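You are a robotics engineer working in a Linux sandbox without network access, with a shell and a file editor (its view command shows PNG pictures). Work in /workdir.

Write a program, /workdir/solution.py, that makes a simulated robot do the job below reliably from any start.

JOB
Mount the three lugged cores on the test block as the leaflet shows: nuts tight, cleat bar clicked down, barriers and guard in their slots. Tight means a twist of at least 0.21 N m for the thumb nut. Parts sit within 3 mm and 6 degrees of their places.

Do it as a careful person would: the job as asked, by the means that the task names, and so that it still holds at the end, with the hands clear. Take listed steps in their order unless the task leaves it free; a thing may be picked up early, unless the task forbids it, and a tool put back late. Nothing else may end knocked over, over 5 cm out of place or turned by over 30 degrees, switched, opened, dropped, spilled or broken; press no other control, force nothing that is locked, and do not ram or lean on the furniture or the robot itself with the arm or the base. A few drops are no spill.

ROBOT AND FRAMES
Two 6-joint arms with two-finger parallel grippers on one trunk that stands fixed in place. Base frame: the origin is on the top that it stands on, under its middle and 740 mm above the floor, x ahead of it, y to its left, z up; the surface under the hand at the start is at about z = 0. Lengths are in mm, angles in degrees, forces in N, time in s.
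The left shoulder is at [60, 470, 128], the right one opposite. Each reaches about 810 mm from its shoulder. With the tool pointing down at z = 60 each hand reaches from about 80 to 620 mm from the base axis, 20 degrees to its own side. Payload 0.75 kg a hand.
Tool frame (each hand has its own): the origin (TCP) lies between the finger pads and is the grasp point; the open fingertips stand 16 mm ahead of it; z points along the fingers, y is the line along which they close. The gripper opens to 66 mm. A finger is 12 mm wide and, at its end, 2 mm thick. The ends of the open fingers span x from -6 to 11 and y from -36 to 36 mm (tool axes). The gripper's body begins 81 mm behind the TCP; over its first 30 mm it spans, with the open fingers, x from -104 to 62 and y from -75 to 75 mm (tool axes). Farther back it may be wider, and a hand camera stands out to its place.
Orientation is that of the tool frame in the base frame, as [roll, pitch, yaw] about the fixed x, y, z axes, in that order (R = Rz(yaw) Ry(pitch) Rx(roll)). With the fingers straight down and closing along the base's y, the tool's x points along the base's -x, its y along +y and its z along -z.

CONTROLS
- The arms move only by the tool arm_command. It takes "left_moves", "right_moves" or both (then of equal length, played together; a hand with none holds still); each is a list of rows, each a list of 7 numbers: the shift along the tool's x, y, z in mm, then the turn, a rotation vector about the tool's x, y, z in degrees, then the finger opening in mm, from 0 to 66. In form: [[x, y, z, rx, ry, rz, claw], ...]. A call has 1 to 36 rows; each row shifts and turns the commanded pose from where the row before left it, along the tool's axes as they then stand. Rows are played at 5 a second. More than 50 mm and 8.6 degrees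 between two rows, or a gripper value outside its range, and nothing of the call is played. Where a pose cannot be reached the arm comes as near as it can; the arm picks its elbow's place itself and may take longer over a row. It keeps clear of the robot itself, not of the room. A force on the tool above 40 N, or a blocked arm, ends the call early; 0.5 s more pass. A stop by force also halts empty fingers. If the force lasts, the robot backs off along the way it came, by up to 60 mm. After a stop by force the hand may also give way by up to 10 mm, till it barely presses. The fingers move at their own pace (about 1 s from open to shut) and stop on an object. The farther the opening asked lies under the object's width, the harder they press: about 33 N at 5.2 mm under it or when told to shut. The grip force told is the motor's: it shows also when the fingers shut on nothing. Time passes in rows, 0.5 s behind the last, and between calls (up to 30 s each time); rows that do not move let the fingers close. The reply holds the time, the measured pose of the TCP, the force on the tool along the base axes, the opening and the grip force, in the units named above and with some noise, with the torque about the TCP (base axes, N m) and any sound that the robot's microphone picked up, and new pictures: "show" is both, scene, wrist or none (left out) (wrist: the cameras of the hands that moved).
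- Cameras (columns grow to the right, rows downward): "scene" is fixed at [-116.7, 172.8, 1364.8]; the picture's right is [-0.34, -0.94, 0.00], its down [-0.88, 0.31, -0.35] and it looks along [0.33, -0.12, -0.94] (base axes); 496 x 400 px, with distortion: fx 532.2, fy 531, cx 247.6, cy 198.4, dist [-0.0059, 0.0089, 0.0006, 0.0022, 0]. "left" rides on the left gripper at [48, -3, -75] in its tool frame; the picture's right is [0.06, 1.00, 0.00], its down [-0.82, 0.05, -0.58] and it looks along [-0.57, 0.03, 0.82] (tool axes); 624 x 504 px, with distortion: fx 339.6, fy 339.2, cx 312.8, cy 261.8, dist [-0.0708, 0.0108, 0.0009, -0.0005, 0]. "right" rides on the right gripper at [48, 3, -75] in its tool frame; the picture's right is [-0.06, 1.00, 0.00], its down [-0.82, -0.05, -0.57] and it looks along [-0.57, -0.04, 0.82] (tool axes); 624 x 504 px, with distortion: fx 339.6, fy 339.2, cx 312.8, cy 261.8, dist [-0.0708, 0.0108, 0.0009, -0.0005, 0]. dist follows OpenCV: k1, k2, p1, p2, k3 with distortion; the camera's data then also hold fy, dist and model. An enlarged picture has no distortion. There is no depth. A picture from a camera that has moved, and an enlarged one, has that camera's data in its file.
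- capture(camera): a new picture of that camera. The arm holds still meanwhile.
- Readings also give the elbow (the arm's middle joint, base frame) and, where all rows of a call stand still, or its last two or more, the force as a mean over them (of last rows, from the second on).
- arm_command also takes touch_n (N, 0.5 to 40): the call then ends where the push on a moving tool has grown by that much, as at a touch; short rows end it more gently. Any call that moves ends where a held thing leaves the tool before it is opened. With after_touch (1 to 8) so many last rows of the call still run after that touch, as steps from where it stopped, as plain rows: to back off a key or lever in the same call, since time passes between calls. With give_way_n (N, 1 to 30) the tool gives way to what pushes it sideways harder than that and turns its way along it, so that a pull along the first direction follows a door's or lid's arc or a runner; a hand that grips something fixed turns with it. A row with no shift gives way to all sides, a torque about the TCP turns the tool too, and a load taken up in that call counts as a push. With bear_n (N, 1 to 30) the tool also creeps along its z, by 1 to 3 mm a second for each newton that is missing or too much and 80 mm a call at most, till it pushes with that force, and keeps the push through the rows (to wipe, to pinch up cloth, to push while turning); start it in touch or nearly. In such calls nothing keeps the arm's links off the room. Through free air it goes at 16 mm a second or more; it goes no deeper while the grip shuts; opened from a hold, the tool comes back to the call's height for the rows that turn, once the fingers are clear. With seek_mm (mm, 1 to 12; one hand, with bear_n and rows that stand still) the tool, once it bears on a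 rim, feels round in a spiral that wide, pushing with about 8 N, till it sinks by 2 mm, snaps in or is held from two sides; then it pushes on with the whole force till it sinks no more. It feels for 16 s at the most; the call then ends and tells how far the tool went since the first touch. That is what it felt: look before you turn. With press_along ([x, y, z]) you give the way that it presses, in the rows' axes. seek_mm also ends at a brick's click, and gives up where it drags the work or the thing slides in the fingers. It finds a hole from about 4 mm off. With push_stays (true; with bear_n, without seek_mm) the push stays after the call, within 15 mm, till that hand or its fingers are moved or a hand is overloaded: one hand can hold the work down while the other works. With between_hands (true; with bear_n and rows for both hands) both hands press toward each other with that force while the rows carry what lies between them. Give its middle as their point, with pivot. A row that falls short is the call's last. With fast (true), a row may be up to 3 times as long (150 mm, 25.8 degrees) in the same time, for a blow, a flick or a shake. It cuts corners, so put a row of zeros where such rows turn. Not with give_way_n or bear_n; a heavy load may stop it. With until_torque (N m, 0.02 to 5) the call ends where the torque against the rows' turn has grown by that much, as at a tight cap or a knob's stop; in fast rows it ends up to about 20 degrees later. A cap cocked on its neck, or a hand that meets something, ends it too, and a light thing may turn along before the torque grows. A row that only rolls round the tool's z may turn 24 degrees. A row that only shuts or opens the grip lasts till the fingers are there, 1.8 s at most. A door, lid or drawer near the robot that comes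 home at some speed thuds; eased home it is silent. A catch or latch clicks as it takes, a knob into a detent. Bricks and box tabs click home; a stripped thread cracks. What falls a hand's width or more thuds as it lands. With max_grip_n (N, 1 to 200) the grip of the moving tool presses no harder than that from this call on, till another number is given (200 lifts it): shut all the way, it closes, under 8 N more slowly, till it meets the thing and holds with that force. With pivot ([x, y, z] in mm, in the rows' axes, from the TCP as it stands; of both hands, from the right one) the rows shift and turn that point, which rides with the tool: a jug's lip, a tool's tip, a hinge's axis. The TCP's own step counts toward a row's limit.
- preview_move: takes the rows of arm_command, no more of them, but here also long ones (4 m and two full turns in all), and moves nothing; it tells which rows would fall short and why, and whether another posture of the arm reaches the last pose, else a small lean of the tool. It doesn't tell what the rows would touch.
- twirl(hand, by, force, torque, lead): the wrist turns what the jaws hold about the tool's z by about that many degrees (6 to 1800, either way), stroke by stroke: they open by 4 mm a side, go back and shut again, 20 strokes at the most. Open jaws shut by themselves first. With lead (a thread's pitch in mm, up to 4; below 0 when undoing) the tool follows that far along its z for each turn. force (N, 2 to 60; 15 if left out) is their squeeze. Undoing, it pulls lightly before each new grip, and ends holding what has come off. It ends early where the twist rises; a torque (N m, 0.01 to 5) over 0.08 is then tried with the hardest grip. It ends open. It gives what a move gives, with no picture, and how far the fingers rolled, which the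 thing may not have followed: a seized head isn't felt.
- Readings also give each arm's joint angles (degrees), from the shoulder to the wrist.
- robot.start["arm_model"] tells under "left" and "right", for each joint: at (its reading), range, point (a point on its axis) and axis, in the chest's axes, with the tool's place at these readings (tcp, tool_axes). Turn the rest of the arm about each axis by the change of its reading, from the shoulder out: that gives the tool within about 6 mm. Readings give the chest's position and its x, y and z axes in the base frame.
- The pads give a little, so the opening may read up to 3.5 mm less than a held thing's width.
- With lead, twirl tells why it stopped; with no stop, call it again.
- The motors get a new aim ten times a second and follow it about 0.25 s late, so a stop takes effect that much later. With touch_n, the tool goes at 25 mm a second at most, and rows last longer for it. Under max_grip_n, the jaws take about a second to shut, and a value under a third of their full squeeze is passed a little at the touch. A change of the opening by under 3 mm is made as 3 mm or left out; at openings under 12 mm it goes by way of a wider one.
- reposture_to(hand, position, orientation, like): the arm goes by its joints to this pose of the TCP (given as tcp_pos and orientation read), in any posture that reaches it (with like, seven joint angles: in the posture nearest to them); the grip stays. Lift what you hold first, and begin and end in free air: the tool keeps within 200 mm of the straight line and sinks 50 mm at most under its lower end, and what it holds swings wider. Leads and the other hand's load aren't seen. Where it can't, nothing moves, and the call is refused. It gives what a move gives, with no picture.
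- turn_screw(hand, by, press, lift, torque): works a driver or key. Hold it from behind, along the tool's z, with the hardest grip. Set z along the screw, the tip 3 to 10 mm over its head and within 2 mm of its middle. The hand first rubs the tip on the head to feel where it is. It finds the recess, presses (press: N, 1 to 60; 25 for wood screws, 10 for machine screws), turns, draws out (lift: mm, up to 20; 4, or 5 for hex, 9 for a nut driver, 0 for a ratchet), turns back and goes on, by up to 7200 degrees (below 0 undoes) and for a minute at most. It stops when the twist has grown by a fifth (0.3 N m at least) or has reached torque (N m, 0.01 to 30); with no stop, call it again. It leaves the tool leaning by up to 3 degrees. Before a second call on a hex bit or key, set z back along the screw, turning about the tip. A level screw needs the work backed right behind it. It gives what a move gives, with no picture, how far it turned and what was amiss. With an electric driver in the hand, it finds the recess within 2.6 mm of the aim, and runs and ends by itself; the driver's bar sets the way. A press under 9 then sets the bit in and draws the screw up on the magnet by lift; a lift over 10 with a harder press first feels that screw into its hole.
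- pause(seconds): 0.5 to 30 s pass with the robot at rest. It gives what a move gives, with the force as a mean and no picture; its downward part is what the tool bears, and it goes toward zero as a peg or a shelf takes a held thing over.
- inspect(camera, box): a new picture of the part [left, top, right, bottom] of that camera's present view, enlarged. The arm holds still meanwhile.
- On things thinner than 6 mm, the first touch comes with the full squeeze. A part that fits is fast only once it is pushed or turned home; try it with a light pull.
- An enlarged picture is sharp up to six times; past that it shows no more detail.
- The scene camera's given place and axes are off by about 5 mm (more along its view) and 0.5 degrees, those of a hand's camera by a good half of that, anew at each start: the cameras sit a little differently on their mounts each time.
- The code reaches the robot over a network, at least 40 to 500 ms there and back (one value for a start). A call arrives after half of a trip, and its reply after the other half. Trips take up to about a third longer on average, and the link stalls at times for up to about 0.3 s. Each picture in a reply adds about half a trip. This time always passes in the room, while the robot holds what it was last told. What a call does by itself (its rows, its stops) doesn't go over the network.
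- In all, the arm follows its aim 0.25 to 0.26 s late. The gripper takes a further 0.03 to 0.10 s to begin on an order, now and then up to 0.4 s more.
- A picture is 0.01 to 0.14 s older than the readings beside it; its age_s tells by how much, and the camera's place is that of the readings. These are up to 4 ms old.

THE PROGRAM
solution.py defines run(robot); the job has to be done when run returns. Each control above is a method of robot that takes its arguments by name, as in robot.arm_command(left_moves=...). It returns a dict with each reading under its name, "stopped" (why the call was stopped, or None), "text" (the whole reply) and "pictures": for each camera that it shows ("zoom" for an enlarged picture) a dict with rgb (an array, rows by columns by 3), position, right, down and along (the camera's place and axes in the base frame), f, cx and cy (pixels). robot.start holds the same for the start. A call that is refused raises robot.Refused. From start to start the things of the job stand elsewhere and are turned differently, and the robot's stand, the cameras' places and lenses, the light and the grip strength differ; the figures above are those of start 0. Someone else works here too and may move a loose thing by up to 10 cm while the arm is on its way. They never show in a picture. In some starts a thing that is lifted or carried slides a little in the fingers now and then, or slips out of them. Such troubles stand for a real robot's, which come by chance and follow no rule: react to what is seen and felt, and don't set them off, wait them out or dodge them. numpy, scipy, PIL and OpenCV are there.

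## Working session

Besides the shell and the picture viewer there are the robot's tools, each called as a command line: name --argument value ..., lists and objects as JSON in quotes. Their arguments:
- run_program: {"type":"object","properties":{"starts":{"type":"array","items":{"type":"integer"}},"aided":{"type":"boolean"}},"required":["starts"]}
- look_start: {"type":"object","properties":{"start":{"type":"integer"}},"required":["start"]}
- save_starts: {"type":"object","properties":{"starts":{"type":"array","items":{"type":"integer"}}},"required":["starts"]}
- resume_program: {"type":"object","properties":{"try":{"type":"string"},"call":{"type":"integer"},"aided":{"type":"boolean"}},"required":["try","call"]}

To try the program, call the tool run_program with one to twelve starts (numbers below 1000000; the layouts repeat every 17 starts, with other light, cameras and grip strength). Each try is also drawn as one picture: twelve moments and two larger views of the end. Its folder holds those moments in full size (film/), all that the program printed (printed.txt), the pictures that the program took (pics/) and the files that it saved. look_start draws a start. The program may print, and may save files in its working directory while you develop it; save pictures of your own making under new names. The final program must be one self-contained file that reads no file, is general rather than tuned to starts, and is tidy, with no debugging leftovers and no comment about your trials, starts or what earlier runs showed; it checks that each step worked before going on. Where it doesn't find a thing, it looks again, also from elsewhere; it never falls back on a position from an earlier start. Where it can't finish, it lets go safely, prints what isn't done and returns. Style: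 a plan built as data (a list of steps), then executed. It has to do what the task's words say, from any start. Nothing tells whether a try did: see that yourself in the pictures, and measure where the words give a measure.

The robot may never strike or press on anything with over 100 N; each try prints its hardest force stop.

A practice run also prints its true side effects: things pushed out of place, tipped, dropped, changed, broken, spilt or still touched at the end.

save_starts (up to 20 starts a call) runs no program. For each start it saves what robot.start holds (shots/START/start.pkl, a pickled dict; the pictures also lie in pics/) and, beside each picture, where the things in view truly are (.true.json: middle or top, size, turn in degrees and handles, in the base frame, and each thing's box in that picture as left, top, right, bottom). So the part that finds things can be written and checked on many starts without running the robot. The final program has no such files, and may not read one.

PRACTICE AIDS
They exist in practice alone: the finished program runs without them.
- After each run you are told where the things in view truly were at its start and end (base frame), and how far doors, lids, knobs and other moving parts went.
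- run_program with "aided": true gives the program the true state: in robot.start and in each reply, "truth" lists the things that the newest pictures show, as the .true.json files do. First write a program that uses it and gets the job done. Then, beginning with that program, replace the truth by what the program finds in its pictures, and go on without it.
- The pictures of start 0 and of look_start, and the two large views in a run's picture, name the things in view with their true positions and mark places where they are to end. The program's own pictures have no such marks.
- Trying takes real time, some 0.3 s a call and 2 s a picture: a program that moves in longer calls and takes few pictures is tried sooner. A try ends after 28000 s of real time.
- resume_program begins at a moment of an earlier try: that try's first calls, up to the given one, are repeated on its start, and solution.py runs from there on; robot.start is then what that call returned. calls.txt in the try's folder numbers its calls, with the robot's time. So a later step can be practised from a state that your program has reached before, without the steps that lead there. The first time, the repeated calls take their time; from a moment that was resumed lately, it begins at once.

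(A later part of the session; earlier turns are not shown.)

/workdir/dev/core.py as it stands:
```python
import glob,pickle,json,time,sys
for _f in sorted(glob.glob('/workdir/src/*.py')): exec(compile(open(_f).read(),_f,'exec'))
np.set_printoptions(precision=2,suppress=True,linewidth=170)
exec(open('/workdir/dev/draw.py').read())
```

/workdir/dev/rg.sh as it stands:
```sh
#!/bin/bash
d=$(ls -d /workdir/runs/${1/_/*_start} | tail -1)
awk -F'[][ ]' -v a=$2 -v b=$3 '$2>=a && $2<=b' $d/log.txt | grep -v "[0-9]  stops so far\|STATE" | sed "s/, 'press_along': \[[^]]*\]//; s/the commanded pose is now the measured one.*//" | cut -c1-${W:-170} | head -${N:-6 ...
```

View /workdir/v/a.png

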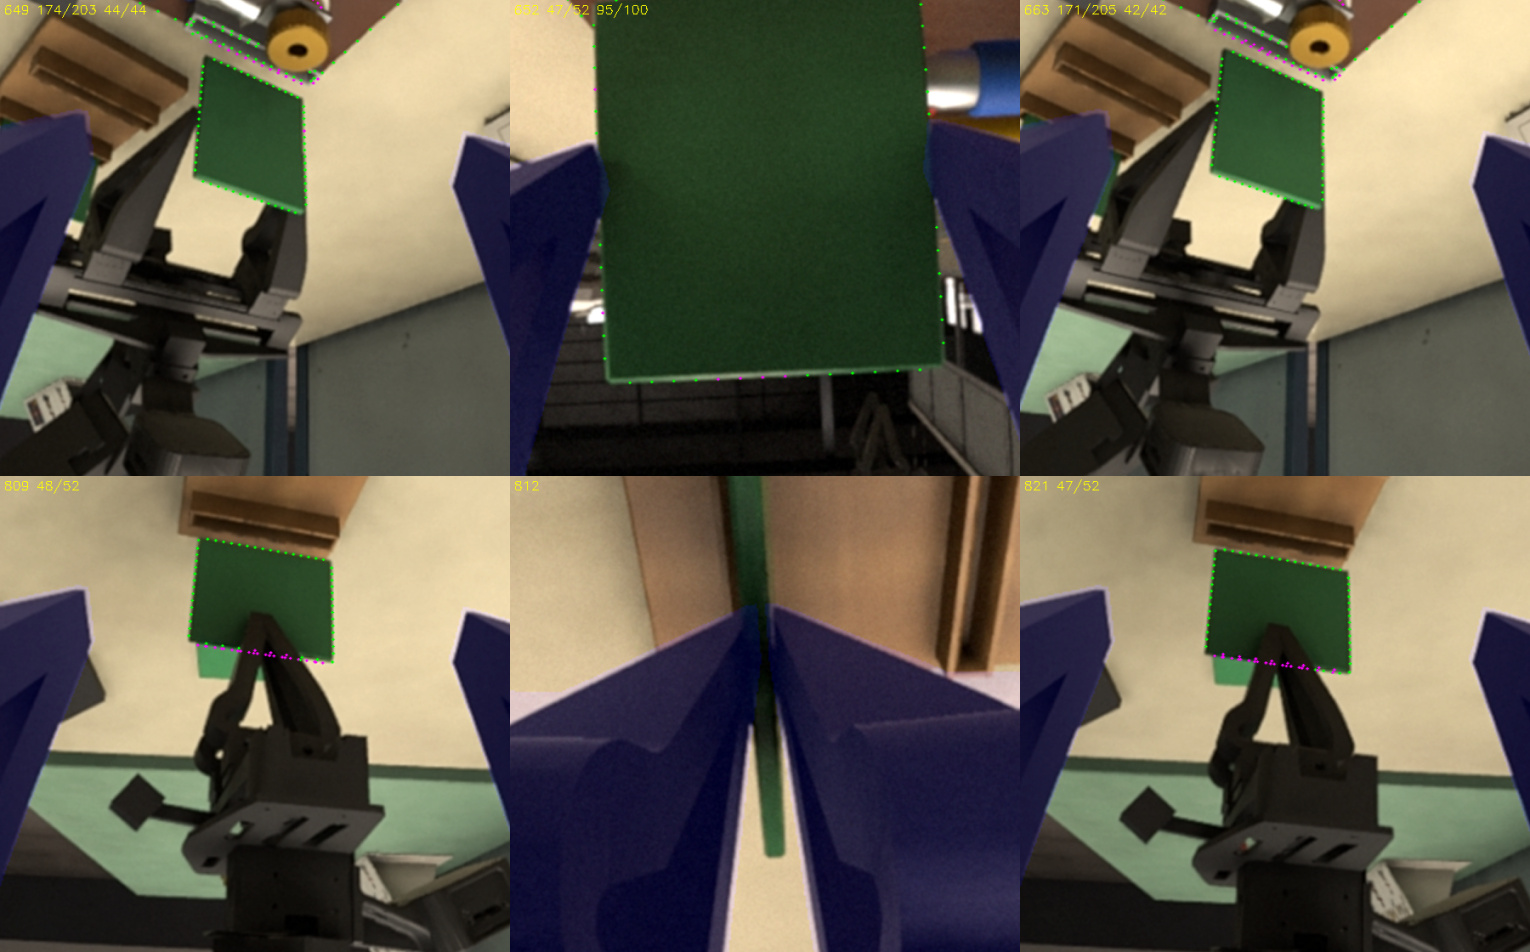

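```bash
cd /workdir; dev/rg.sh 041_4 1128 1160 | cut -c1-150; echo; dev/rg.sh 041_7 716 770 | grep -v hold | cut -c1-150; cd dev; python3 show.py 041_4 1143 1147 1151 041_7 728 742 756 n=3 z=0.8
```

```text
[1129 2663]  ASIDE bias (0.6 -2.5 -2.2 -0.5 -0.0 -0.1) 45 52 block (-0.0 0.1 -0.0 -0.0 0.0 -0.1) 154 173 pic 1128
[1131 2664]    block (0.1 -0.1 -0.1 0.1 0.0 0.0) 120 126 part off (-1.9 -0.3 20.7 -0.3 -0.3 0.3)
[1136 2673]  settled 5 el 55 (0.2 0.3 -0.5) (0.8 0.5 -0.1)
[1138 2676]  lowered -2.4 True F [1.3, 1.6, 4.9]
[1139 2676]    block (0.0 -0.1 -0.2 0.0 -0.0 0.0) 84 110 part off (0.1 -1.2 -2.7 -0.3 -0.7 0.1)
[1139 2676]  GO_IN True (0.1 -1.2 -2.7 -0.3 -0.7 0.1) F [1.3, 1.6, 4.9]
[1143 2683] TROUBLE in check : the barrier doesn't sit in its place
[1143 2683] STEP barrier between yellow and blue
[1147 2694] spot barrier (372.0 -37.7 9.1 | -89.6 t1.5) -> (374.4 -36.2 8.9 | -89.8 t1.4) [(47, 55)]
[1147 2694] PICK barrier right grasp (0.0 2.0 49.3 -123.1 123.1 8.6) cost 1.8 1.5 open 12 12 (374.4 -36.2 8.9 | -89.8 t1.4) -> (373.4 -36.4 12.0 | -89
[1149 2697]  part (1.8 1.2 0.2 0.0 -0.1 0.3) 45 55
[1151 2699] TROUBLE in sight_part : the barrier is no longer where it was
[1152 2702] STEP barrier between yellow and blue
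[1156 2712] spot barrier (375.7 -38.0 9.1 | -89.5 t1.6) -> (374.2 -36.2 8.8 | -90.0 t1.5) [(45, 55)]
[1156 2712] PICK barrier right grasp (0.0 3.0 49.0 -127.3 127.3 0.0) cost 1.9 1.5 open 12 12 (374.2 -36.2 8.8 | -90.0 t1.5) -> (373.4 -36.4 12.0 | -89
[1158 2716]  part (1.7 0.2 -0.1 0.0 -0.1 0.4) 46 55
[1160 2718]  part (-1.6 -0.4 0.0 -0.0 0.0 0.1) 41 55

[719 1747]    block (-0.6 0.3 0.1 0.1 0.1 -0.0) 90 111 part off (0.1 -4.1 55.6 -0.2 -0.5 0.7)
[721 1749]    block (-0.5 0.5 -0.1 0.0 0.0 -0.0) 87 115 part off (0.4 1.4 30.5 0.0 0.2 -0.3)
[724 1758]  ASIDE bias (0.5 -0.8 -1.0 0.1 -0.3 -0.0) 42 51 block (-1.9 -0.3 -2.7 -0.1 0.1 -0.1) 134 141 pic 723
[726 1759]    block (-0.4 0.7 -0.2 0.0 0.0 -0.0) 90 117 part off (0.8 1.1 19.7 0.1 -0.1 -0.3)
[735 1774]  settled 9 el 41 (0.1 -0.7 -0.8) (0.6 0.4 -0.5)
[737 1776]  GO_IN False (-2.4 1.6 12.6 0.4 -0.0 0.3) F [6.2, 15.8, 8.3]
[740 1779]    block (-0.3 0.3 -0.3 0.0 0.1 -0.0) 91 120 part off (-0.8 -0.3 30.7 -0.0 0.1 0.3)
[743 1788]  ASIDE bias (0.8 -1.4 0.7 -0.2 -0.3 0.0) 42 51 block (-2.0 -0.5 -2.7 -0.0 0.1 -0.2) 140 142 pic 742
[745 1789]    block (-0.3 0.4 -0.1 0.1 0.2 -0.0) 86 109 part off (-2.0 -0.7 23.8 -0.1 0.2 0.1)
[749 1796]  settled 4 el 42 (0.3 -0.2 0.2) (0.5 -0.2 0.1)
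[751 1798]  GO_IN False (-3.2 1.1 14.2 1.1 0.4 0.0) F [4.5, 11.9, 11.6]
[754 1801]    block (-0.5 0.2 -0.1 0.0 0.0 -0.0) 85 114 part off (1.2 1.0 29.2 -0.1 0.2 0.1)
[757 1810]  ASIDE bias (1.0 -1.6 0.8 -1.2 -0.4 0.0) 43 51 block (-1.8 -0.5 -2.7 -0.1 0.0 -0.2) 139 142 pic 756
[759 1811]    block (-0.4 0.4 -0.1 0.1 0.0 0.0) 84 111 part off (-0.4 2.8 24.8 0.2 0.5 -0.4)
[766 1822]  settled 7 el 43 (-0.4 -0.1 0.1) (0.4 0.1 -0.3)
[769 1826]  lowered 0.5 True F [3.1, 9.3, 7.7]
[770 1826]    block (-0.6 -0.2 -0.3 0.1 0.1 -0.1) 74 97 part off (0.5 0.9 0.2 0.2 -0.6 0.1)
[770 1826]  GO_IN True (0.5 0.9 0.2 0.2 -0.6 0.1) F [3.1, 9.3, 7.7]Traceback (most recent call last):
  File "/workdir/dev/show.py", line 12, in <module>
    p=load(run,int(a)); best={}
  File "/workdir/dev/show.py", line 4, in load
    d=pickle.load(open(f'{run}/p/{n}.pkl','rb')); p=Picture({**d['data'],'rgb':cv2.imdecode(d['jpg'],1)},d['table']); p.pose=d['pose']; p.hidden=cv2.imdecode(d['hidden'],0); p.d=d; return p
                  ~~~~^^^^^^^^^^^^^^^^^^^^^^^^^
FileNotFoundError: [Errno 2] No such file or directory: '/workdir/runs/041_start7/p/728.pkl'
```

```bash
cd /workdir; dev/rg.sh 041_4 1109 1128 | cut -c1-190; cd dev; python3 show.py 041_4 1113 1128 1143 1147 041_7 723 726 n=3 z=0.8
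```

```text
[1109 2621]  anyhow barrier* [1104, 1106, 1109] 70 (308.2 -253.4 71.2 | 90.3 t178.8) 98 114
[1109 2621] FALLEN barrier (308.0 -254.3 41.5) -> (308.1 -254.7 11.4 | -100.5 t1.2) False ('truth', [303.0, -254.0, 42.0], 0, '(308.2 -254.1 41.3)')
[1109 2621] PICK barrier right grasp (0.0 3.0 49.0 -127.3 127.3 0.0) cost 0.1 1.5 open 26 12 (308.1 -254.7 11.4 | -100.5 t1.2) -> (373.4 -36.4 12.0 | -89.6 t0.0) 
[1111 2628]  part (-0.1 -0.3 -0.3 -0.1 0.3 0.5) 47 55
[1113 2630]  part (-0.8 -0.2 0.3 -0.0 -0.3 -0.2) 48 55
[1116 2635]  settled 2 el 116 (0.1 -0.1 -0.5) (0.3 -0.0 -0.3)
[1118 2639]  lowered -0.6 True F [1.3, -0.9, 3.7]
[1124 2650]    block (0.1 -0.4 -0.0 0.0 0.0 0.0) 188 202 part off (-0.1 -0.3 59.6 0.2 0.2 -0.1)
[1126 2652]    block (-0.1 -0.1 -0.1 0.1 0.0 -0.0) 128 134 part off (0.7 0.1 25.7 0.2 -0.2 0.1)
```

View /workdir/v/a.png

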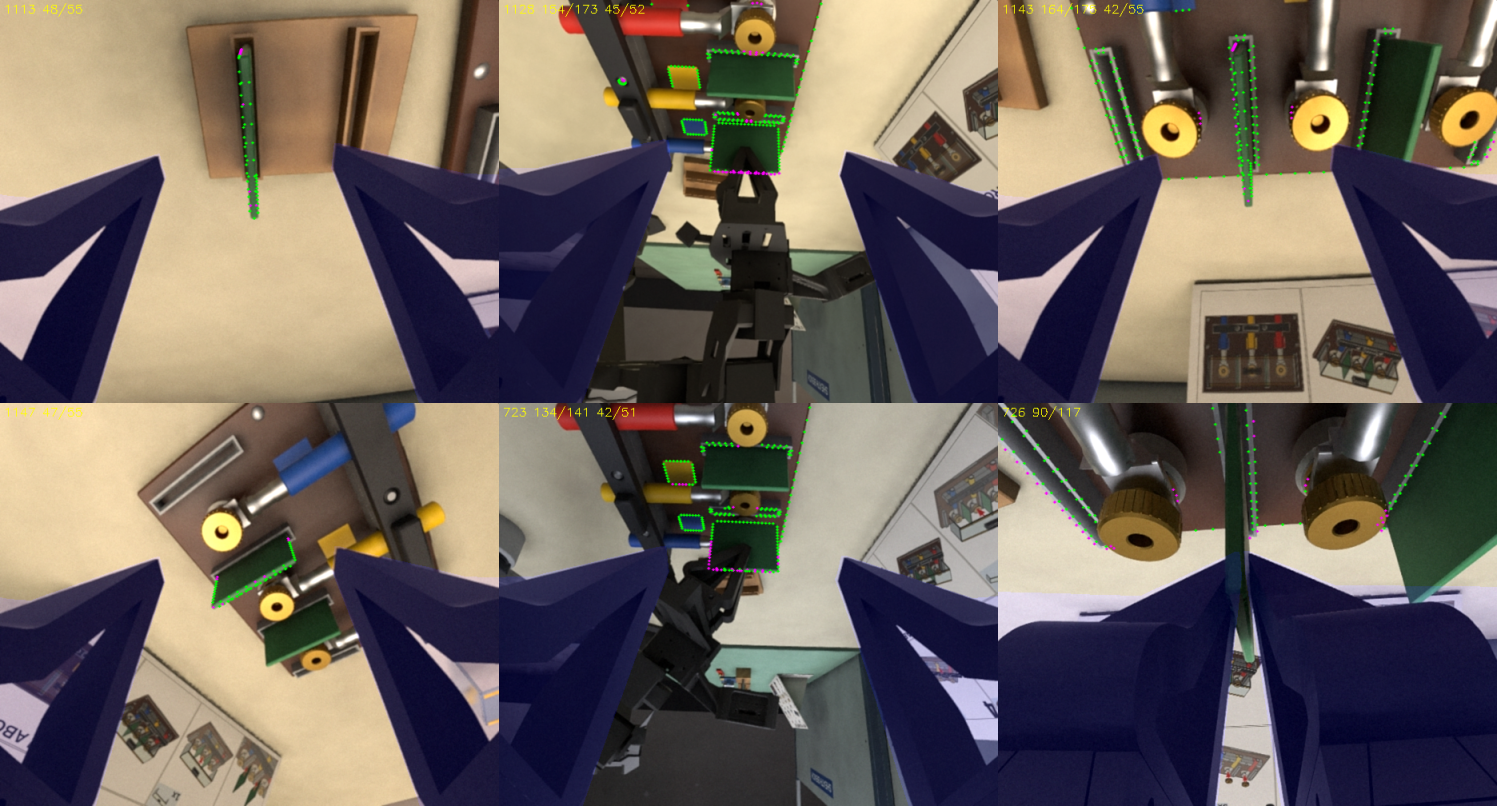

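```bash
cd /workdir; grep anyhow runs/041_start14/log.txt | tail -1; cd dev; python3 show.py 041_14 646 648 650 n=3 z=0.8
```

```text
[650 1662]  anyhow barrier* [646, 648, 650] 70 (414.9 90.6 42.5 | -26.6 t101.4) 171 173
```

```bash
cd /workdir; wc -l src/*.py; cat src/a_geometry.py src/b_vision.py
```

```text
   169 src/a_geometry.py
   427 src/b_vision.py
   204 src/c_shapes.py
   236 src/d_hand.py
   172 src/e_parts.py
   132 src/f_ways.py
    38 src/g_calibration.py
   338 src/h_bench.py
   145 src/i_routes.py
   211 src/j_handling.py
    91 src/j_tighten.py
   119 src/k_job.py
  2282 total
"""Mounts three lugged cores on the test block, as the leaflet shows.

The block is found from above and then serves as the target on which both arms and their cameras
are calibrated. Parts are found by colour and located by fitting edge models to the pictures.
PLAN lists the leaflet's steps; each is fetched, fitted and checked before the next one begins.
Lengths are in mm, angles in degrees, and poses are 4 x 4 matrices.
"""
import copy
import itertools
from dataclasses import dataclass, field, replace
from functools import cache, cached_property

import cv2
import numpy as np
from scipy import ndimage
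from scipy.optimize import least_squares
from scipy.spatial.transform import Rotation

# ------------------------------------------------------------------------------------- geometry

X, Y, Z = np.eye(3)
NONE = np.zeros(3)


def unit(v):
    v = np.asarray(v, float)
    return v / np.maximum(np.linalg.norm(v, axis=-1, keepdims=True), 1e-9)


def grid(*axes):
    """All combinations of the values along each axis, as rows."""
    return np.stack(np.meshgrid(*axes, indexing="ij"), -1).reshape(-1, len(axes)).astype(float)


def corners_of(boxes):
    return np.array([grid(*np.transpose(box)) for box in boxes])


def shift(x=0.0, y=0.0, z=0.0):
    pose = np.eye(4)
    pose[:3, 3] = x, y, z
    return pose


def turn(axis, degrees):
    """Rotation about the x, y or z axis (0, 1, 2)."""
    i, j = (axis + 1) % 3, (axis + 2) % 3
    c, s = np.cos(np.radians(degrees)), np.sin(np.radians(degrees))
    pose = np.eye(4)
    pose[i, i], pose[i, j], pose[j, i], pose[j, j] = c, -s, s, c
    return pose


def level(x, y, z, yaw):
    return shift(x, y, z) @ turn(2, yaw)


def about(point, pose):
    """The same turn, about another point than the origin."""
    return shift(*point) @ pose @ shift(*np.negative(point))


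def inverse(pose):
    out = np.eye(4)
    out[:3, :3] = pose[:3, :3].T
    out[:3, 3] = -pose[:3, :3].T @ pose[:3, 3]
    return out


def apply(pose, points):
    return np.asarray(points, float) @ pose[:3, :3].T + pose[:3, 3]


def to_pose(twist):
    """Pose from a shift and a rotation vector."""
    pose = shift(*twist[:3])
    pose[:3, :3] = cv2.Rodrigues(np.radians(np.asarray(twist[3:], float)))[0]
    return pose


def to_twist(pose):
    return np.r_[pose[:3, 3], Rotation.from_matrix(pose[:3, :3]).as_rotvec(degrees=True)]


def between(a, b):
    """Shift and turn from pose a to pose b, along a's axes."""
    return to_twist(inverse(a) @ b)


def gap(a, b):
    """Distance and angle between two poses."""
    twist = between(a, b)
    return np.linalg.norm(twist[:3]), np.linalg.norm(twist[3:])


def yaw_of(pose):
    return np.degrees(np.arctan2(pose[1, 0] - pose[0, 1], pose[0, 0] + pose[1, 1]))


def tilt_of(pose):
    return np.degrees(np.arccos(np.clip(pose[2, 2], -1, 1)))


def wrap(degrees, period=360.0):
    return (degrees + period / 2) % period - period / 2


def sureness(mm, degrees):
    """Information matrix of a pose that is known to within so many mm and degrees."""
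    return np.diag(1 / np.r_[np.broadcast_to(mm, 3), np.broadcast_to(degrees, 3)] ** 2)


# ----------------------------------------------------------------------------------- kinematics

UPPER_ARM = np.array([59.55, 0.0, 300.0])
FOREARM = 300.0
HAND_LENGTH = 199.8
JOINT_RANGE = np.array([[-76.3, -70, 22, -120, 8, -172], [63, 67, 165, 120, 123, 172]])


def arm_frames(shoulder, joints):
    """Frames at the shoulder (two), elbow, wrist (two) and TCP; joint i turns frame i."""
    waist = shift(*shoulder) @ turn(2, joints[0])
    upper = waist @ turn(1, joints[1])
    elbow = upper @ shift(*UPPER_ARM) @ turn(1, joints[2])
    roll = elbow @ shift(z=FOREARM) @ turn(2, joints[3])
    wrist = roll @ turn(1, joints[4])
    return waist, upper, elbow, roll, wrist, wrist @ turn(2, joints[5]) @ shift(z=HAND_LENGTH)


def arm_jacobian(frames, point):
    """Shift of a point of the tool, and the tool's turn, for one degree of each joint."""
    axes = np.array([frame[:3, k] for frame, k in zip(frames, (2, 1, 1, 2, 1, 2))])
    levers = point - np.array([frame[:3, 3] for frame in frames])
    return np.c_[np.cross(axes, levers) * np.pi / 180, axes].T


def wrist_jacobian(joints):
    """Shift of the wrist for one degree of each of the three big joints."""
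    frames = arm_frames(NONE, joints)
    return arm_jacobian(frames, frames[4][:3, 3])[:3, :3]


def arm_loads(joints):
    """The torque, in N m, that the arm's own weight puts on each joint."""
    frames, loads = arm_frames(NONE, joints), np.zeros(6)
    for link, kg, middle in ((1, 0.8, UPPER_ARM / 2), (2, 0.65, FOREARM / 2 * Z), (4, 1.0, 82 * Z)):
        rise = arm_jacobian(frames, apply(frames[link], middle))[2, :link + 1] * 0.18 / np.pi
        loads[:link + 1] -= 9.8 * kg * rise
    return loads


def arm_joints(shoulder, pose):
    """Joint angles, elbow up, that bring the TCP to the pose; None if it is too far away."""
    wrist = pose[:3, 3] - HAND_LENGTH * pose[:3, 2] - shoulder
    upper, bend = np.linalg.norm(UPPER_ARM), np.arctan2(UPPER_ARM[0], UPPER_ARM[2])
    cosine = (wrist @ wrist - upper ** 2 - FOREARM ** 2) / (2 * upper * FOREARM)
    if abs(cosine) > 1:
        return None
    elbow = np.arccos(cosine)
    lean = (np.arctan2(np.hypot(*wrist[:2]), wrist[2])
            - np.arctan2(FOREARM * np.sin(elbow), upper + FOREARM * cosine))
    arm = np.degrees([np.arctan2(wrist[1], wrist[0]), lean - bend, elbow + bend])
    rest = (turn(2, arm[0]) @ turn(1, arm[1] + arm[2])).T @ pose
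    return np.r_[arm, np.degrees([np.arctan2(rest[1, 2], rest[0, 2]),
                                  np.arccos(np.clip(rest[2, 2], -1, 1)),
                                  np.arctan2(rest[2, 1], -rest[2, 0])])]


# ------------------------------------------------------------------------------------- pictures

def ramp(values, zero, one):
    return np.clip((values - zero) / (one - zero), 0, 1)


class Picture:
    """A picture with its lens and the camera's pose in the base frame."""

    def __init__(self, data, table=None):
        self.table = table
        self.image = np.asarray(data["rgb"], np.float32)
        self.height, self.width = self.image.shape[:2]
        self.focal = np.array([data["f"], data.get("fy", data["f"])], float)
        self.centre = np.array([data["cx"], data["cy"]], float)
        self.distortion = np.asarray(data.get("dist", np.zeros(5)), float)
        left, _, right = np.linalg.svd(np.array([data["right"], data["down"], data["along"]]).T)
        self.pose = shift(*data["position"])
        self.pose[:3, :3] = left @ right
        self.hidden = np.zeros((self.height, self.width), np.uint8)

    def project(self, points):
        """Pixels of points given in the camera's frame."""
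        depth = np.maximum(points[..., 2], 1.0)
        x, y = np.clip(points[..., 0] / depth, -1.6, 1.6), np.clip(points[..., 1] / depth, -1.6, 1.6)
        k1, k2, p1, p2, k3 = self.distortion
        r2 = x * x + y * y
        scale = 1 + r2 * (k1 + r2 * (k2 + r2 * k3))
        bent = np.stack([x * scale + 2 * p1 * x * y + p2 * (r2 + 2 * x * x),
                         y * scale + p1 * (r2 + 2 * y * y) + 2 * p2 * x * y], -1)
        return bent * self.focal + self.centre

    def pixels(self, points):
        """Pixels of points given in the base frame."""
        return self.project(apply(inverse(self.pose), points))

    def shows(self, pixels, margin=3):
        u, v = np.round(pixels[..., 0]).astype(int), np.round(pixels[..., 1]).astype(int)
        inside = (u >= margin) & (u < self.width - margin) & (v >= margin) & (v < self.height - margin)
        return inside & (self.hidden[v.clip(0, self.height - 1), u.clip(0, self.width - 1)] == 0)

    def colours(self, pixels):
        grid = pixels.astype(np.float32)
        return cv2.remap(self.image, grid[..., 0], grid[..., 1], cv2.INTER_LINEAR,
                         borderMode=cv2.BORDER_REPLICATE)

    def hide(self, bodies):
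        """Marks convex bodies, given by their corners in the base frame, as hiding the view."""
        for corners in apply(inverse(self.pose), bodies):
            if corners[:, 2].min() > 10:
                hull = cv2.convexHull(np.round(self.project(corners)).astype(np.int32))
                cv2.fillConvexPoly(self.hidden, hull, 1)

    def without(self, bodies):
        """A copy with some more bodies masked."""
        picture = copy.copy(self)
        picture.hidden = self.hidden.copy()
        picture.hide(bodies)
        return picture

    def changes_since(self, earlier):
        """A copy that shows only what differs from an earlier picture of the same fixed camera."""
        now, then = (np.log(cv2.GaussianBlur(view.image / view.table, (0, 0), 1) + 0.1) for view in (self, earlier))
        picture = copy.copy(self)
        picture.hidden = cv2.erode(np.uint8(abs(now - then).max(2) < 0.12), np.ones((3, 3)))
        return picture

    def table_colour(self):
        """The commonest of the bright colours where the table is in view."""
        pixels = self.pixels(grid(np.arange(60, 480, 6), np.arange(-450, 450, 6), [0]))
        colours = self.colours(pixels[self.shows(pixels)][None])[0]
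        return np.median(colours[colours[:, 1] > 0.65 * np.percentile(colours[:, 1], 90)], axis=0)

    @cached_property
    def paints(self):
        """For each paint, how much each pixel looks like it, judged against the table's colour."""
        r, g, b = np.log(cv2.GaussianBlur(self.image, (0, 0), 0.6) / self.table + 0.04).transpose(2, 0, 1)
        red, blue, light = r - g, b - g, (r + g + b) / 3
        green = ramp(red, -0.08, -0.22) * ramp(blue, 0.25, 0.1)
        wood = ramp(red, 0.03, 0.09) * ramp(red, 0.36, 0.26) * ramp(blue, -0.45, -0.3) * ramp(light, -0.05, -0.15)
        return {"red": ramp(red, 0.3, 0.6) * ramp(r, -0.7, -0.45),
                "yellow": ramp(0.4 * light - blue, 0.07, 0.2) * ramp(red, 0.55, 0.4) * ramp(red, -0.25, -0.1),
                "blue": ramp(blue, 0.25, 0.45) * ramp(red, -0.08, -0.22),
                "green": green, "wood": wood, "wood or green": np.minimum(wood + green, 1),
                "dark": ramp(light, -0.22, -0.42),
                "black": ramp(light, -0.3, -0.55) * ramp(abs(red + 0.05), 0.3, 0.17) * ramp(blue, -0.2, -0.05),
                "white": ramp(blue, 0.025, 0.075) * ramp(light, -0.45, -0.25) * ramp(abs(red), 0.3, 0.2)}


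# ---------------------------------------------------------------------------------- edge models

BRIGHT, DARK, EITHER = np.ones(3), -np.ones(3), NONE


class Shape:
    """Points along the visible edges of a rigid thing, and boxes that fill it, in its own frame.

    Each point has a tangent, an outward direction, the colour step expected from outside to
    inside, and the normals of the two faces that meet there. An outline point counts where just
    one of these faces is seen, any other point where both are. A point with a radius stands for
    the outline of a tube round it.
    """

    def __init__(self, skin=0.0):
        self.skin = skin
        self.table = np.zeros((0, 20))
        self.boxes = np.zeros((0, 2, 3))
        self.spots = []

    def add(self, points, tangent, out, step, faces, outline=False, radius=0.0):
        columns = [np.broadcast_to(v, points.shape) for v in (points, tangent, out, unit(step), *faces)]
        extra = np.broadcast_to([float(outline), radius], (len(points), 2))
        self.table = np.vstack([self.table, np.hstack(columns + [extra])])

    def line(self, a, b, count, out, step, faces=(Z, Z), outline=False, radius=0.0):
        a, b = np.array(a, float), np.array(b, float)
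        points = a + (b - a) * np.linspace(0, 1, count + 2)[1:-1, None]
        self.add(points, unit(b - a), out, step, faces, outline, radius)

    def rectangle(self, centre, half, counts, step, face=Z):
        for along, across in ((0, 1), (1, 0)):
            for sign in (-1, 1):
                out, reach = sign * np.eye(3)[across], half[along] * np.eye(3)[along]
                middle = np.array(centre) + half[across] * out
                self.line(middle - reach, middle + reach, counts[along], out, step, (face, face))

    def ring(self, centre, radius, count, step, axis=Z, slopes=(0, 0), outline=False):
        """A circle where two faces meet, whose normals lean outward from the axis by so many degrees."""
        first = unit(np.cross(axis, (0.3, 0.5, 0.8)))
        angles = np.linspace(0, 2 * np.pi, count, endpoint=False)[:, None]
        radial = np.cos(angles) * first + np.sin(angles) * np.cross(axis, first)
        faces = [np.cos(slope) * axis + np.sin(slope) * radial for slope in np.radians(slopes)]
        self.add(np.array(centre) + radius * radial, np.cross(axis, radial), sum(faces) if outline else radial,
                 step, faces, outline)

    def tube(self, a, b, radius, count, step):
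        self.line(a, b, count, NONE, step, (NONE, NONE), radius=radius)
        self.line(b, a, count, NONE, step, (NONE, NONE), radius=radius)

    def slab(self, low, high, counts, step, chamfer=0.0):
        """The outline of a box with chamfered edges, with so many points along x, y and z."""
        middle, half, axes = np.add(low, high) / 2, np.subtract(high, low) / 2, np.eye(3)
        for along, first, second in itertools.permutations(range(3)):
            for a, b in itertools.product((-1, 1), repeat=2):
                face, other = a * axes[first], b * axes[second]
                centre = middle + half[first] * face + (half[second] - chamfer) * other
                reach = (half[along] - chamfer) * axes[along]
                self.line(centre - reach, centre + reach, counts[along], face + other, step,
                          (face, unit(face + other)), True)
        self.fill(np.add(low, chamfer), np.subtract(high, chamfer))

    def fill(self, low, high):
        self.boxes = np.concatenate([self.boxes, [[low, high]]])

    @property
    def bulk(self):
        """Boxes that take in the whole thing."""
        return self.boxes + [[-self.skin], [self.skin]]

    @property
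    def outer_box(self):
        return np.array([[self.bulk.min((0, 1)), self.bulk.max((0, 1))]])

    def paint(self, paint, weight, xs, ys, z):
        """Spots that show a paint, or with a weight below zero, that don't."""
        points = grid(xs, ys, [z])
        self.spots += [(paint, weight / len(points), point) for point in points]

    @property
    def main_paints(self):
        totals = {}
        for paint, weight, _ in self.spots:
            totals[paint] = totals.get(paint, 0) + max(weight, 0)
        return [paint for paint, total in totals.items() if total > 0.25]

    def heights(self, pose):
        """The heights of the lowest and the highest edge point."""
        z = apply(pose, self.table[:, :3])[:, 2]
        girth = self.table[:, 19] * np.sqrt(np.maximum(1 - (self.table[:, 3:6] @ pose[2, :3]) ** 2, 0))
        return (z - girth).min(), (z + girth).max()

    def edges(self, eye):
        """Edge points, their outward directions and which of them face an eye."""
        points, tangent, out, _, first, second = np.split(self.table[:, :18], 6, axis=1)
        outline, radius = self.table[:, 18] > 0, self.table[:, 19:]
        ray = points - eye
        across = ray - tangent * np.sum(ray * tangent, 1, keepdims=True)
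        sine = np.minimum(radius / np.linalg.norm(across, axis=1, keepdims=True), 0.9)
        side = unit(np.cross(tangent, ray)) * np.sqrt(1 - sine ** 2) - unit(across) * sine
        a, b = -np.sum(unit(ray) * first, 1), -np.sum(unit(ray) * second, 1)
        facing = np.where(outline, a * b < 0, np.minimum(a, b) > 0.12) | (radius[:, 0] > 0)
        return points + radius * side, np.where(radius > 0, side, out), facing

    def covers(self, eye, points, grow):
        """Which points lie behind this thing, as seen from an eye."""
        ray = eye - points
        length = np.linalg.norm(ray, axis=1)
        ray = unit(ray) + 1e-9
        a = (self.boxes[:, None, 0] - grow - points) / ray
        b = (self.boxes[:, None, 1] + grow - points) / ray
        enter, leave = np.minimum(a, b).max(2), np.maximum(a, b).min(2)
        return ((leave > np.maximum(enter, 1.5)) & (enter < length)).any(0)


@dataclass
class Fit:
    """A pose fitted to pictures: how many edge points were in view, and how many were met."""
    pose: np.ndarray
    seen: int = 0
    met: int = 0
    information: np.ndarray = None

    @property
    def share(self):
        return self.met / max(self.seen, 1)

    @property
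    def merit(self):
        return self.met * self.share

    def pixels_from(self, pose):
        """About how many pixels the edges lie from where another pose has them."""
        twist = between(pose, self.pose)
        return 0.8 * np.sqrt(twist @ self.information @ twist / max(self.met, 1))


def seen_from(information, frame):
    """The information about a thing's pose, from what is known along the axes of a frame on it."""
    axes, to_frame = frame[:3, :3].T, np.zeros((6, 6))
    to_frame[:3, :3] = to_frame[3:, 3:] = axes
    to_frame[:3, 3:] = axes @ np.cross(np.eye(3), frame[:3, 3]).T * np.pi / 180
    return to_frame.T @ information @ to_frame


def edges_in_view(shape, pose, picture, others=()):
    """Rows, points, pixels and pixel normals of the shape's edge points that a picture shows."""
    to_camera = inverse(picture.pose) @ pose
    eye = inverse(to_camera)[:3, 3]
    points, out, facing = shape.edges(eye)
    rows = np.flatnonzero(facing)
    seen = apply(to_camera, points[rows])
    rows = rows[(seen[:, 2] > 15) & picture.shows(picture.project(seen))]
    rows = rows[~shape.covers(eye, points[rows], -0.3)]
    for other, place in others:
        there = inverse(place)
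        rows = rows[~other.covers(apply(there, picture.pose[:3, 3]), apply(there @ pose, points[rows]), 1.0)]
    points = points[rows]
    pixels, ahead, outside = (picture.project(apply(to_camera, points + 0.1 * d))
                              for d in (NONE, shape.table[rows, 3:6], out[rows]))
    normals = unit(ahead - pixels)[:, ::-1] * (1, -1)
    normals *= np.where(np.sum(normals * (outside - pixels), 1) < 0, -1, 1)[:, None]
    return rows, points, pixels, normals


def nearest_steps(picture, pixels, normals, steps, reach):
    """Offset along each normal to the likeliest colour step of the expected kind, and its strength."""
    offsets = np.arange(-reach - 1.5, reach + 1.6, 0.5)
    line = pixels[:, None] + offsets[:, None] * normals[:, None]
    aside = (normals[:, ::-1] * (1, -1))[:, None]
    profile = sum(picture.colours(line + k * aside) for k in (-1, 0, 1)) / 3
    change, offsets = profile[:, :-4] - profile[:, 4:], offsets[2:-2]
    height = np.where(steps.any(1)[:, None], np.sum(change * steps[:, None], 2), np.linalg.norm(change, axis=2))
    strength = height / (np.linalg.norm(profile[:, :-4] + profile[:, 4:], axis=2) / 2 + 60)
    peak = np.zeros(height.shape, bool)
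    peak[:, 1:-1] = (height[:, 1:-1] >= height[:, :-2]) & (height[:, 1:-1] > height[:, 2:])
    merit = np.sqrt(np.where(peak & (strength > 0.04), strength, 0)) * np.exp(-0.5 * (offsets / reach) ** 2)
    i, j = np.arange(len(pixels)), merit.argmax(1).clip(1, len(offsets) - 2)
    before, top, after = height[i, j - 1], height[i, j], height[i, j + 1]
    fine = np.clip(0.5 * (before - after) / np.minimum(before - 2 * top + after, -1e-6), -1, 1)
    return offsets[j] + 0.5 * fine, np.where(merit[i, j] > 0, strength[i, j], 0)


def edge_jacobian(picture, to_camera, points, normals):
    """Pixels along the normals for each mm and degree that the thing moves along its own axes."""
    seen = apply(to_camera, points)
    pixels = picture.project(seen)
    slope = np.stack([np.sum((picture.project(seen + 0.01 * axis) - pixels) * normals, 1) / 0.01
                      for axis in to_camera[:3, :3].T], 1)
    return pixels, np.c_[slope, np.cross(points, slope) * np.pi / 180]


def fit_shape(shape, pictures, guess, prior, reaches=(8, 5, 3, 2), others=(), start=None):
    """Moves a shape from a guess, which is as sure as the prior, onto the edges in the pictures."""
    pose = guess if start is None else start
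    for reach in reaches:
        matches = []
        for picture in pictures:
            rows, points, pixels, normals = edges_in_view(shape, pose, picture, others)
            if len(rows):
                offsets, strength = nearest_steps(picture, pixels, normals, shape.table[rows, 9:12], reach)
                matches.append((picture, points, pixels + offsets[:, None] * normals, normals, strength))
        if not matches:
            return Fit(pose)
        strength = np.concatenate([match[4] for match in matches])
        for limit in np.geomspace(1.5 * reach, max(reach / 2.5, 1.1), 3):
            errors, slopes = [], []
            for picture, points, targets, normals, _ in matches:
                pixels, slope = edge_jacobian(picture, inverse(picture.pose) @ pose, points, normals)
                errors.append(np.sum((targets - pixels) * normals, 1))
                slopes.append(slope)
            errors, slopes = np.concatenate(errors), np.concatenate(slopes)
            weights = (np.minimum(strength / 0.12, 1) * np.maximum(1 - (errors / limit) ** 2, 0) ** 2
                       / max(0.8, limit / 2.5) ** 2)
            information = slopes.T @ (slopes * weights[:, None])
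            pull = slopes.T @ (weights * errors) - prior @ between(guess, pose)
            pose = pose @ to_pose(np.linalg.solve(information + prior, pull))
    return Fit(pose, len(errors), int(np.sum((strength > 0) & (abs(errors) < 1.1))), information)


# --------------------------------------------------------------------------------- colour search

def paint_scores(shape, picture, low, high, step, yaws, z):
    """Scores of a level shape at each yaw and place of a grid, and how much of it is in view."""
    border = int(max(np.hypot(*point[:2]) for _, _, point in shape.spots) / step) + 2
    counts = np.round(np.subtract(high, low) / step).astype(int) + 1
    xs, ys = (low[k] + step * np.arange(-border, counts[k] + border) for k in (0, 1))
    layers = {}
    for paint, height in {(paint, point[2]) for paint, _, point in shape.spots}:
        pixels = picture.pixels(grid(xs, ys, [z + height])).reshape(len(xs), len(ys), 2).astype(np.float32)
        shown = picture.shows(pixels).astype(np.float32)
        layers[paint, height] = np.stack([cv2.remap(picture.paints[paint].astype(np.float32), pixels, None,
                                                    cv2.INTER_LINEAR) * shown, shown])
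    sums = np.zeros((len(yaws), 2, *counts), np.float32)
    for total, yaw in zip(sums, yaws):
        places = apply(turn(2, yaw), [point for _, _, point in shape.spots])[:, :2]
        for (paint, weight, point), (i, j) in zip(shape.spots, np.round(places / step).astype(int) + border):
            layer = layers[paint, point[2]][:, i:i + counts[0], j:j + counts[1]]
            total += np.float32([weight, max(weight, 0)])[:, None, None] * layer
    return sums[:, 0], sums[:, 1]


def find_shape(shape, picture, low, high, step, yaws, z=0.0, count=1):
    """The likeliest level poses of a shape between two corners, each with its score, best first."""
    def rate(*area):
        score, shown = paint_scores(shape, picture, *area, z)
        return score / (0.3 + 0.7 * np.maximum(shown, 0.3))

    scores, found = rate(low, high, step, yaws), []
    for _ in range(count):
        k, i, j = np.unravel_index(scores.argmax(), scores.shape)
        corner, fine_yaws = np.add(low, (step * (i - 1), step * (j - 1))), yaws[k] + np.arange(-4, 5)
        fine = rate(corner, corner + 2 * step, step / 3, fine_yaws)
        fine = cv2.blur(fine.transpose(1, 2, 0), (3, 3)).transpose(2, 0, 1) - 1e-4 * abs(np.arange(-4, 5))[:, None, None]
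        m, a, b = np.unravel_index(fine.argmax(), fine.shape)
        found.append((float(fine.max()), level(*corner + np.multiply((a, b), step / 3), z, fine_yaws[m])))
        near = int(26 / step)
        scores[:, max(i - near, 0):i + near + 1, max(j - near, 0):j + near + 1] = -1
    return sorted(found, key=lambda item: -item[0])



def paint_at(pictures, paint, points):
    """How well the pictures that have a clear view of each point agree that it shows a paint."""
    total = views = 0
    for picture in pictures:
        pixels = picture.pixels(points)
        u, v = np.moveaxis(np.round(pixels).astype(int).clip(0, (picture.width - 1, picture.height - 1)), -1, 0)
        clear = picture.shows(pixels)
        total, views = total + clear * picture.paints[paint][v, u], views + clear
    return (total / np.maximum(views, min(len(pictures), 2))) ** 2


def paint_blobs(shape, pictures, low, high):
    """Paints and points of the patches of a box that show one of a shape's paints, largest first."""
    axes = [np.arange(a, b + 1, 4) for a, b in zip(low, high)]
    points, blobs = grid(*axes), []
    for paint in shape.main_paints:
        painted = paint_at(pictures, paint, points).reshape([len(axis) for axis in axes]) > 0.3
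        labels = ndimage.label(painted, np.ones((3, 3, 3)))[0].ravel()
        blobs += [(paint, points[labels == label]) for label in np.flatnonzero(np.bincount(labels) > 7) if label]
    return sorted(blobs, key=lambda blob: -len(blob[1]))


def poses_on_blob(shape, pictures, blob, rests, count=70, swarm=1600):
    """Differing poses that put a shape's paints where the pictures have them.

    A swarm of poses climbs toward a better match; half of them lie in one of the given ways on the
    table, and the others in any way.
    """
    random, middle = np.random.default_rng(0), shape.outer_box[0].mean(0)
    paints, weights, spots = (np.array(column) for column in zip(*shape.spots))
    spots, level_ones = spots - middle, np.arange(swarm) < swarm // 2

    def rate(turns, places):
        points = places[:, None] + spots @ turns.transpose(0, 2, 1)
        lowest = (places[:, None, 2] + turns[:, 2] @ (corners_of(shape.boxes).reshape(-1, 3) - middle).T).min(1)
        return np.minimum(lowest + 2, 0) / 20 + sum(
            paint_at(pictures, paint, points[:, paints == paint]) @ weights[paints == paint] for paint in set(paints))

    lying = np.array([turn(2, random.uniform(0, 360)) @ rests[k % len(rests)] for k in range(swarm)])
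    turns = np.where(level_ones[:, None, None], lying[:, :3, :3], Rotation.random(swarm, random).as_matrix())
    anchors = random.choice(spots[(paints == blob[0]) & (weights > 0)], swarm)
    places = random.choice(blob[1], swarm) - (turns @ anchors[..., None])[..., 0]
    places[level_ones, 2] = lying[level_ones, 2] @ np.r_[middle, 1]
    scores, freedom = rate(turns, places), np.where(level_ones[:, None], (12, 12, 0, 0, 0, 20), (9, 9, 9, 15, 15, 15))
    for scale in np.geomspace(1, 0.1, 30):
        steps = random.normal(size=(swarm, 6)) * freedom * scale
        tried = Rotation.from_rotvec(steps[:, 3:], degrees=True).as_matrix() @ turns, places + steps[:, :3]
        rated = rate(*tried)
        better = rated > scores
        turns[better], places[better], scores[better] = tried[0][better], tried[1][better], rated[better]
    marks, poses = np.c_[places / 14, turns[..., 2] / 0.3], []
    while len(poses) < count and scores.max() > 0.1:
        best = scores.argmax()
        poses.append(shift(*places[best] - turns[best] @ middle))
        poses[-1][:3, :3] = turns[best]
        scores[np.linalg.norm(marks - marks[best], axis=1) < 1] = 0
    return poses


def fit_anyhow(shape, pictures, starts, lookalikes, others):
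    """The best fit from many starts, tried again from all round that one; overlaps count against a fit."""
    random, middle = np.random.default_rng(0), shift(*shape.outer_box[0].mean(0))
    prior, around = seen_from(sureness(10, 20), middle), solids([(pose, other.boxes) for other, pose in others])

    def merit(fit):
        room = min(clearance(solids([(fit.pose, shape.boxes)]), around), shape.heights(fit.pose)[0])
        return fit.merit * (1 - 0.3 * ramp(room, -1.5, -4) - 0.3 * ramp(room, 6, 12))

    fits = [fit_shape(shape, pictures, start, prior, (12, 8, 5, 3, 2), others) for start in starts]
    best = max(fits, key=merit, default=Fit(np.eye(4)))
    fits += [fit_shape(shape, pictures, best.pose @ alike, prior, (8, 5, 3, 2), others) for alike in lookalikes]
    for _ in range(3):
        fits.sort(key=merit, reverse=True)
        fits += [fit_shape(shape, pictures, fit.pose @ middle @ to_pose(random.normal(size=6) * (2, 2, 2, 8, 8, 8))
                           @ inverse(middle), prior, (8, 5, 3, 2, 2), others) for fit in fits[:4] * 2]
    return max(fits, key=merit, default=best)
```

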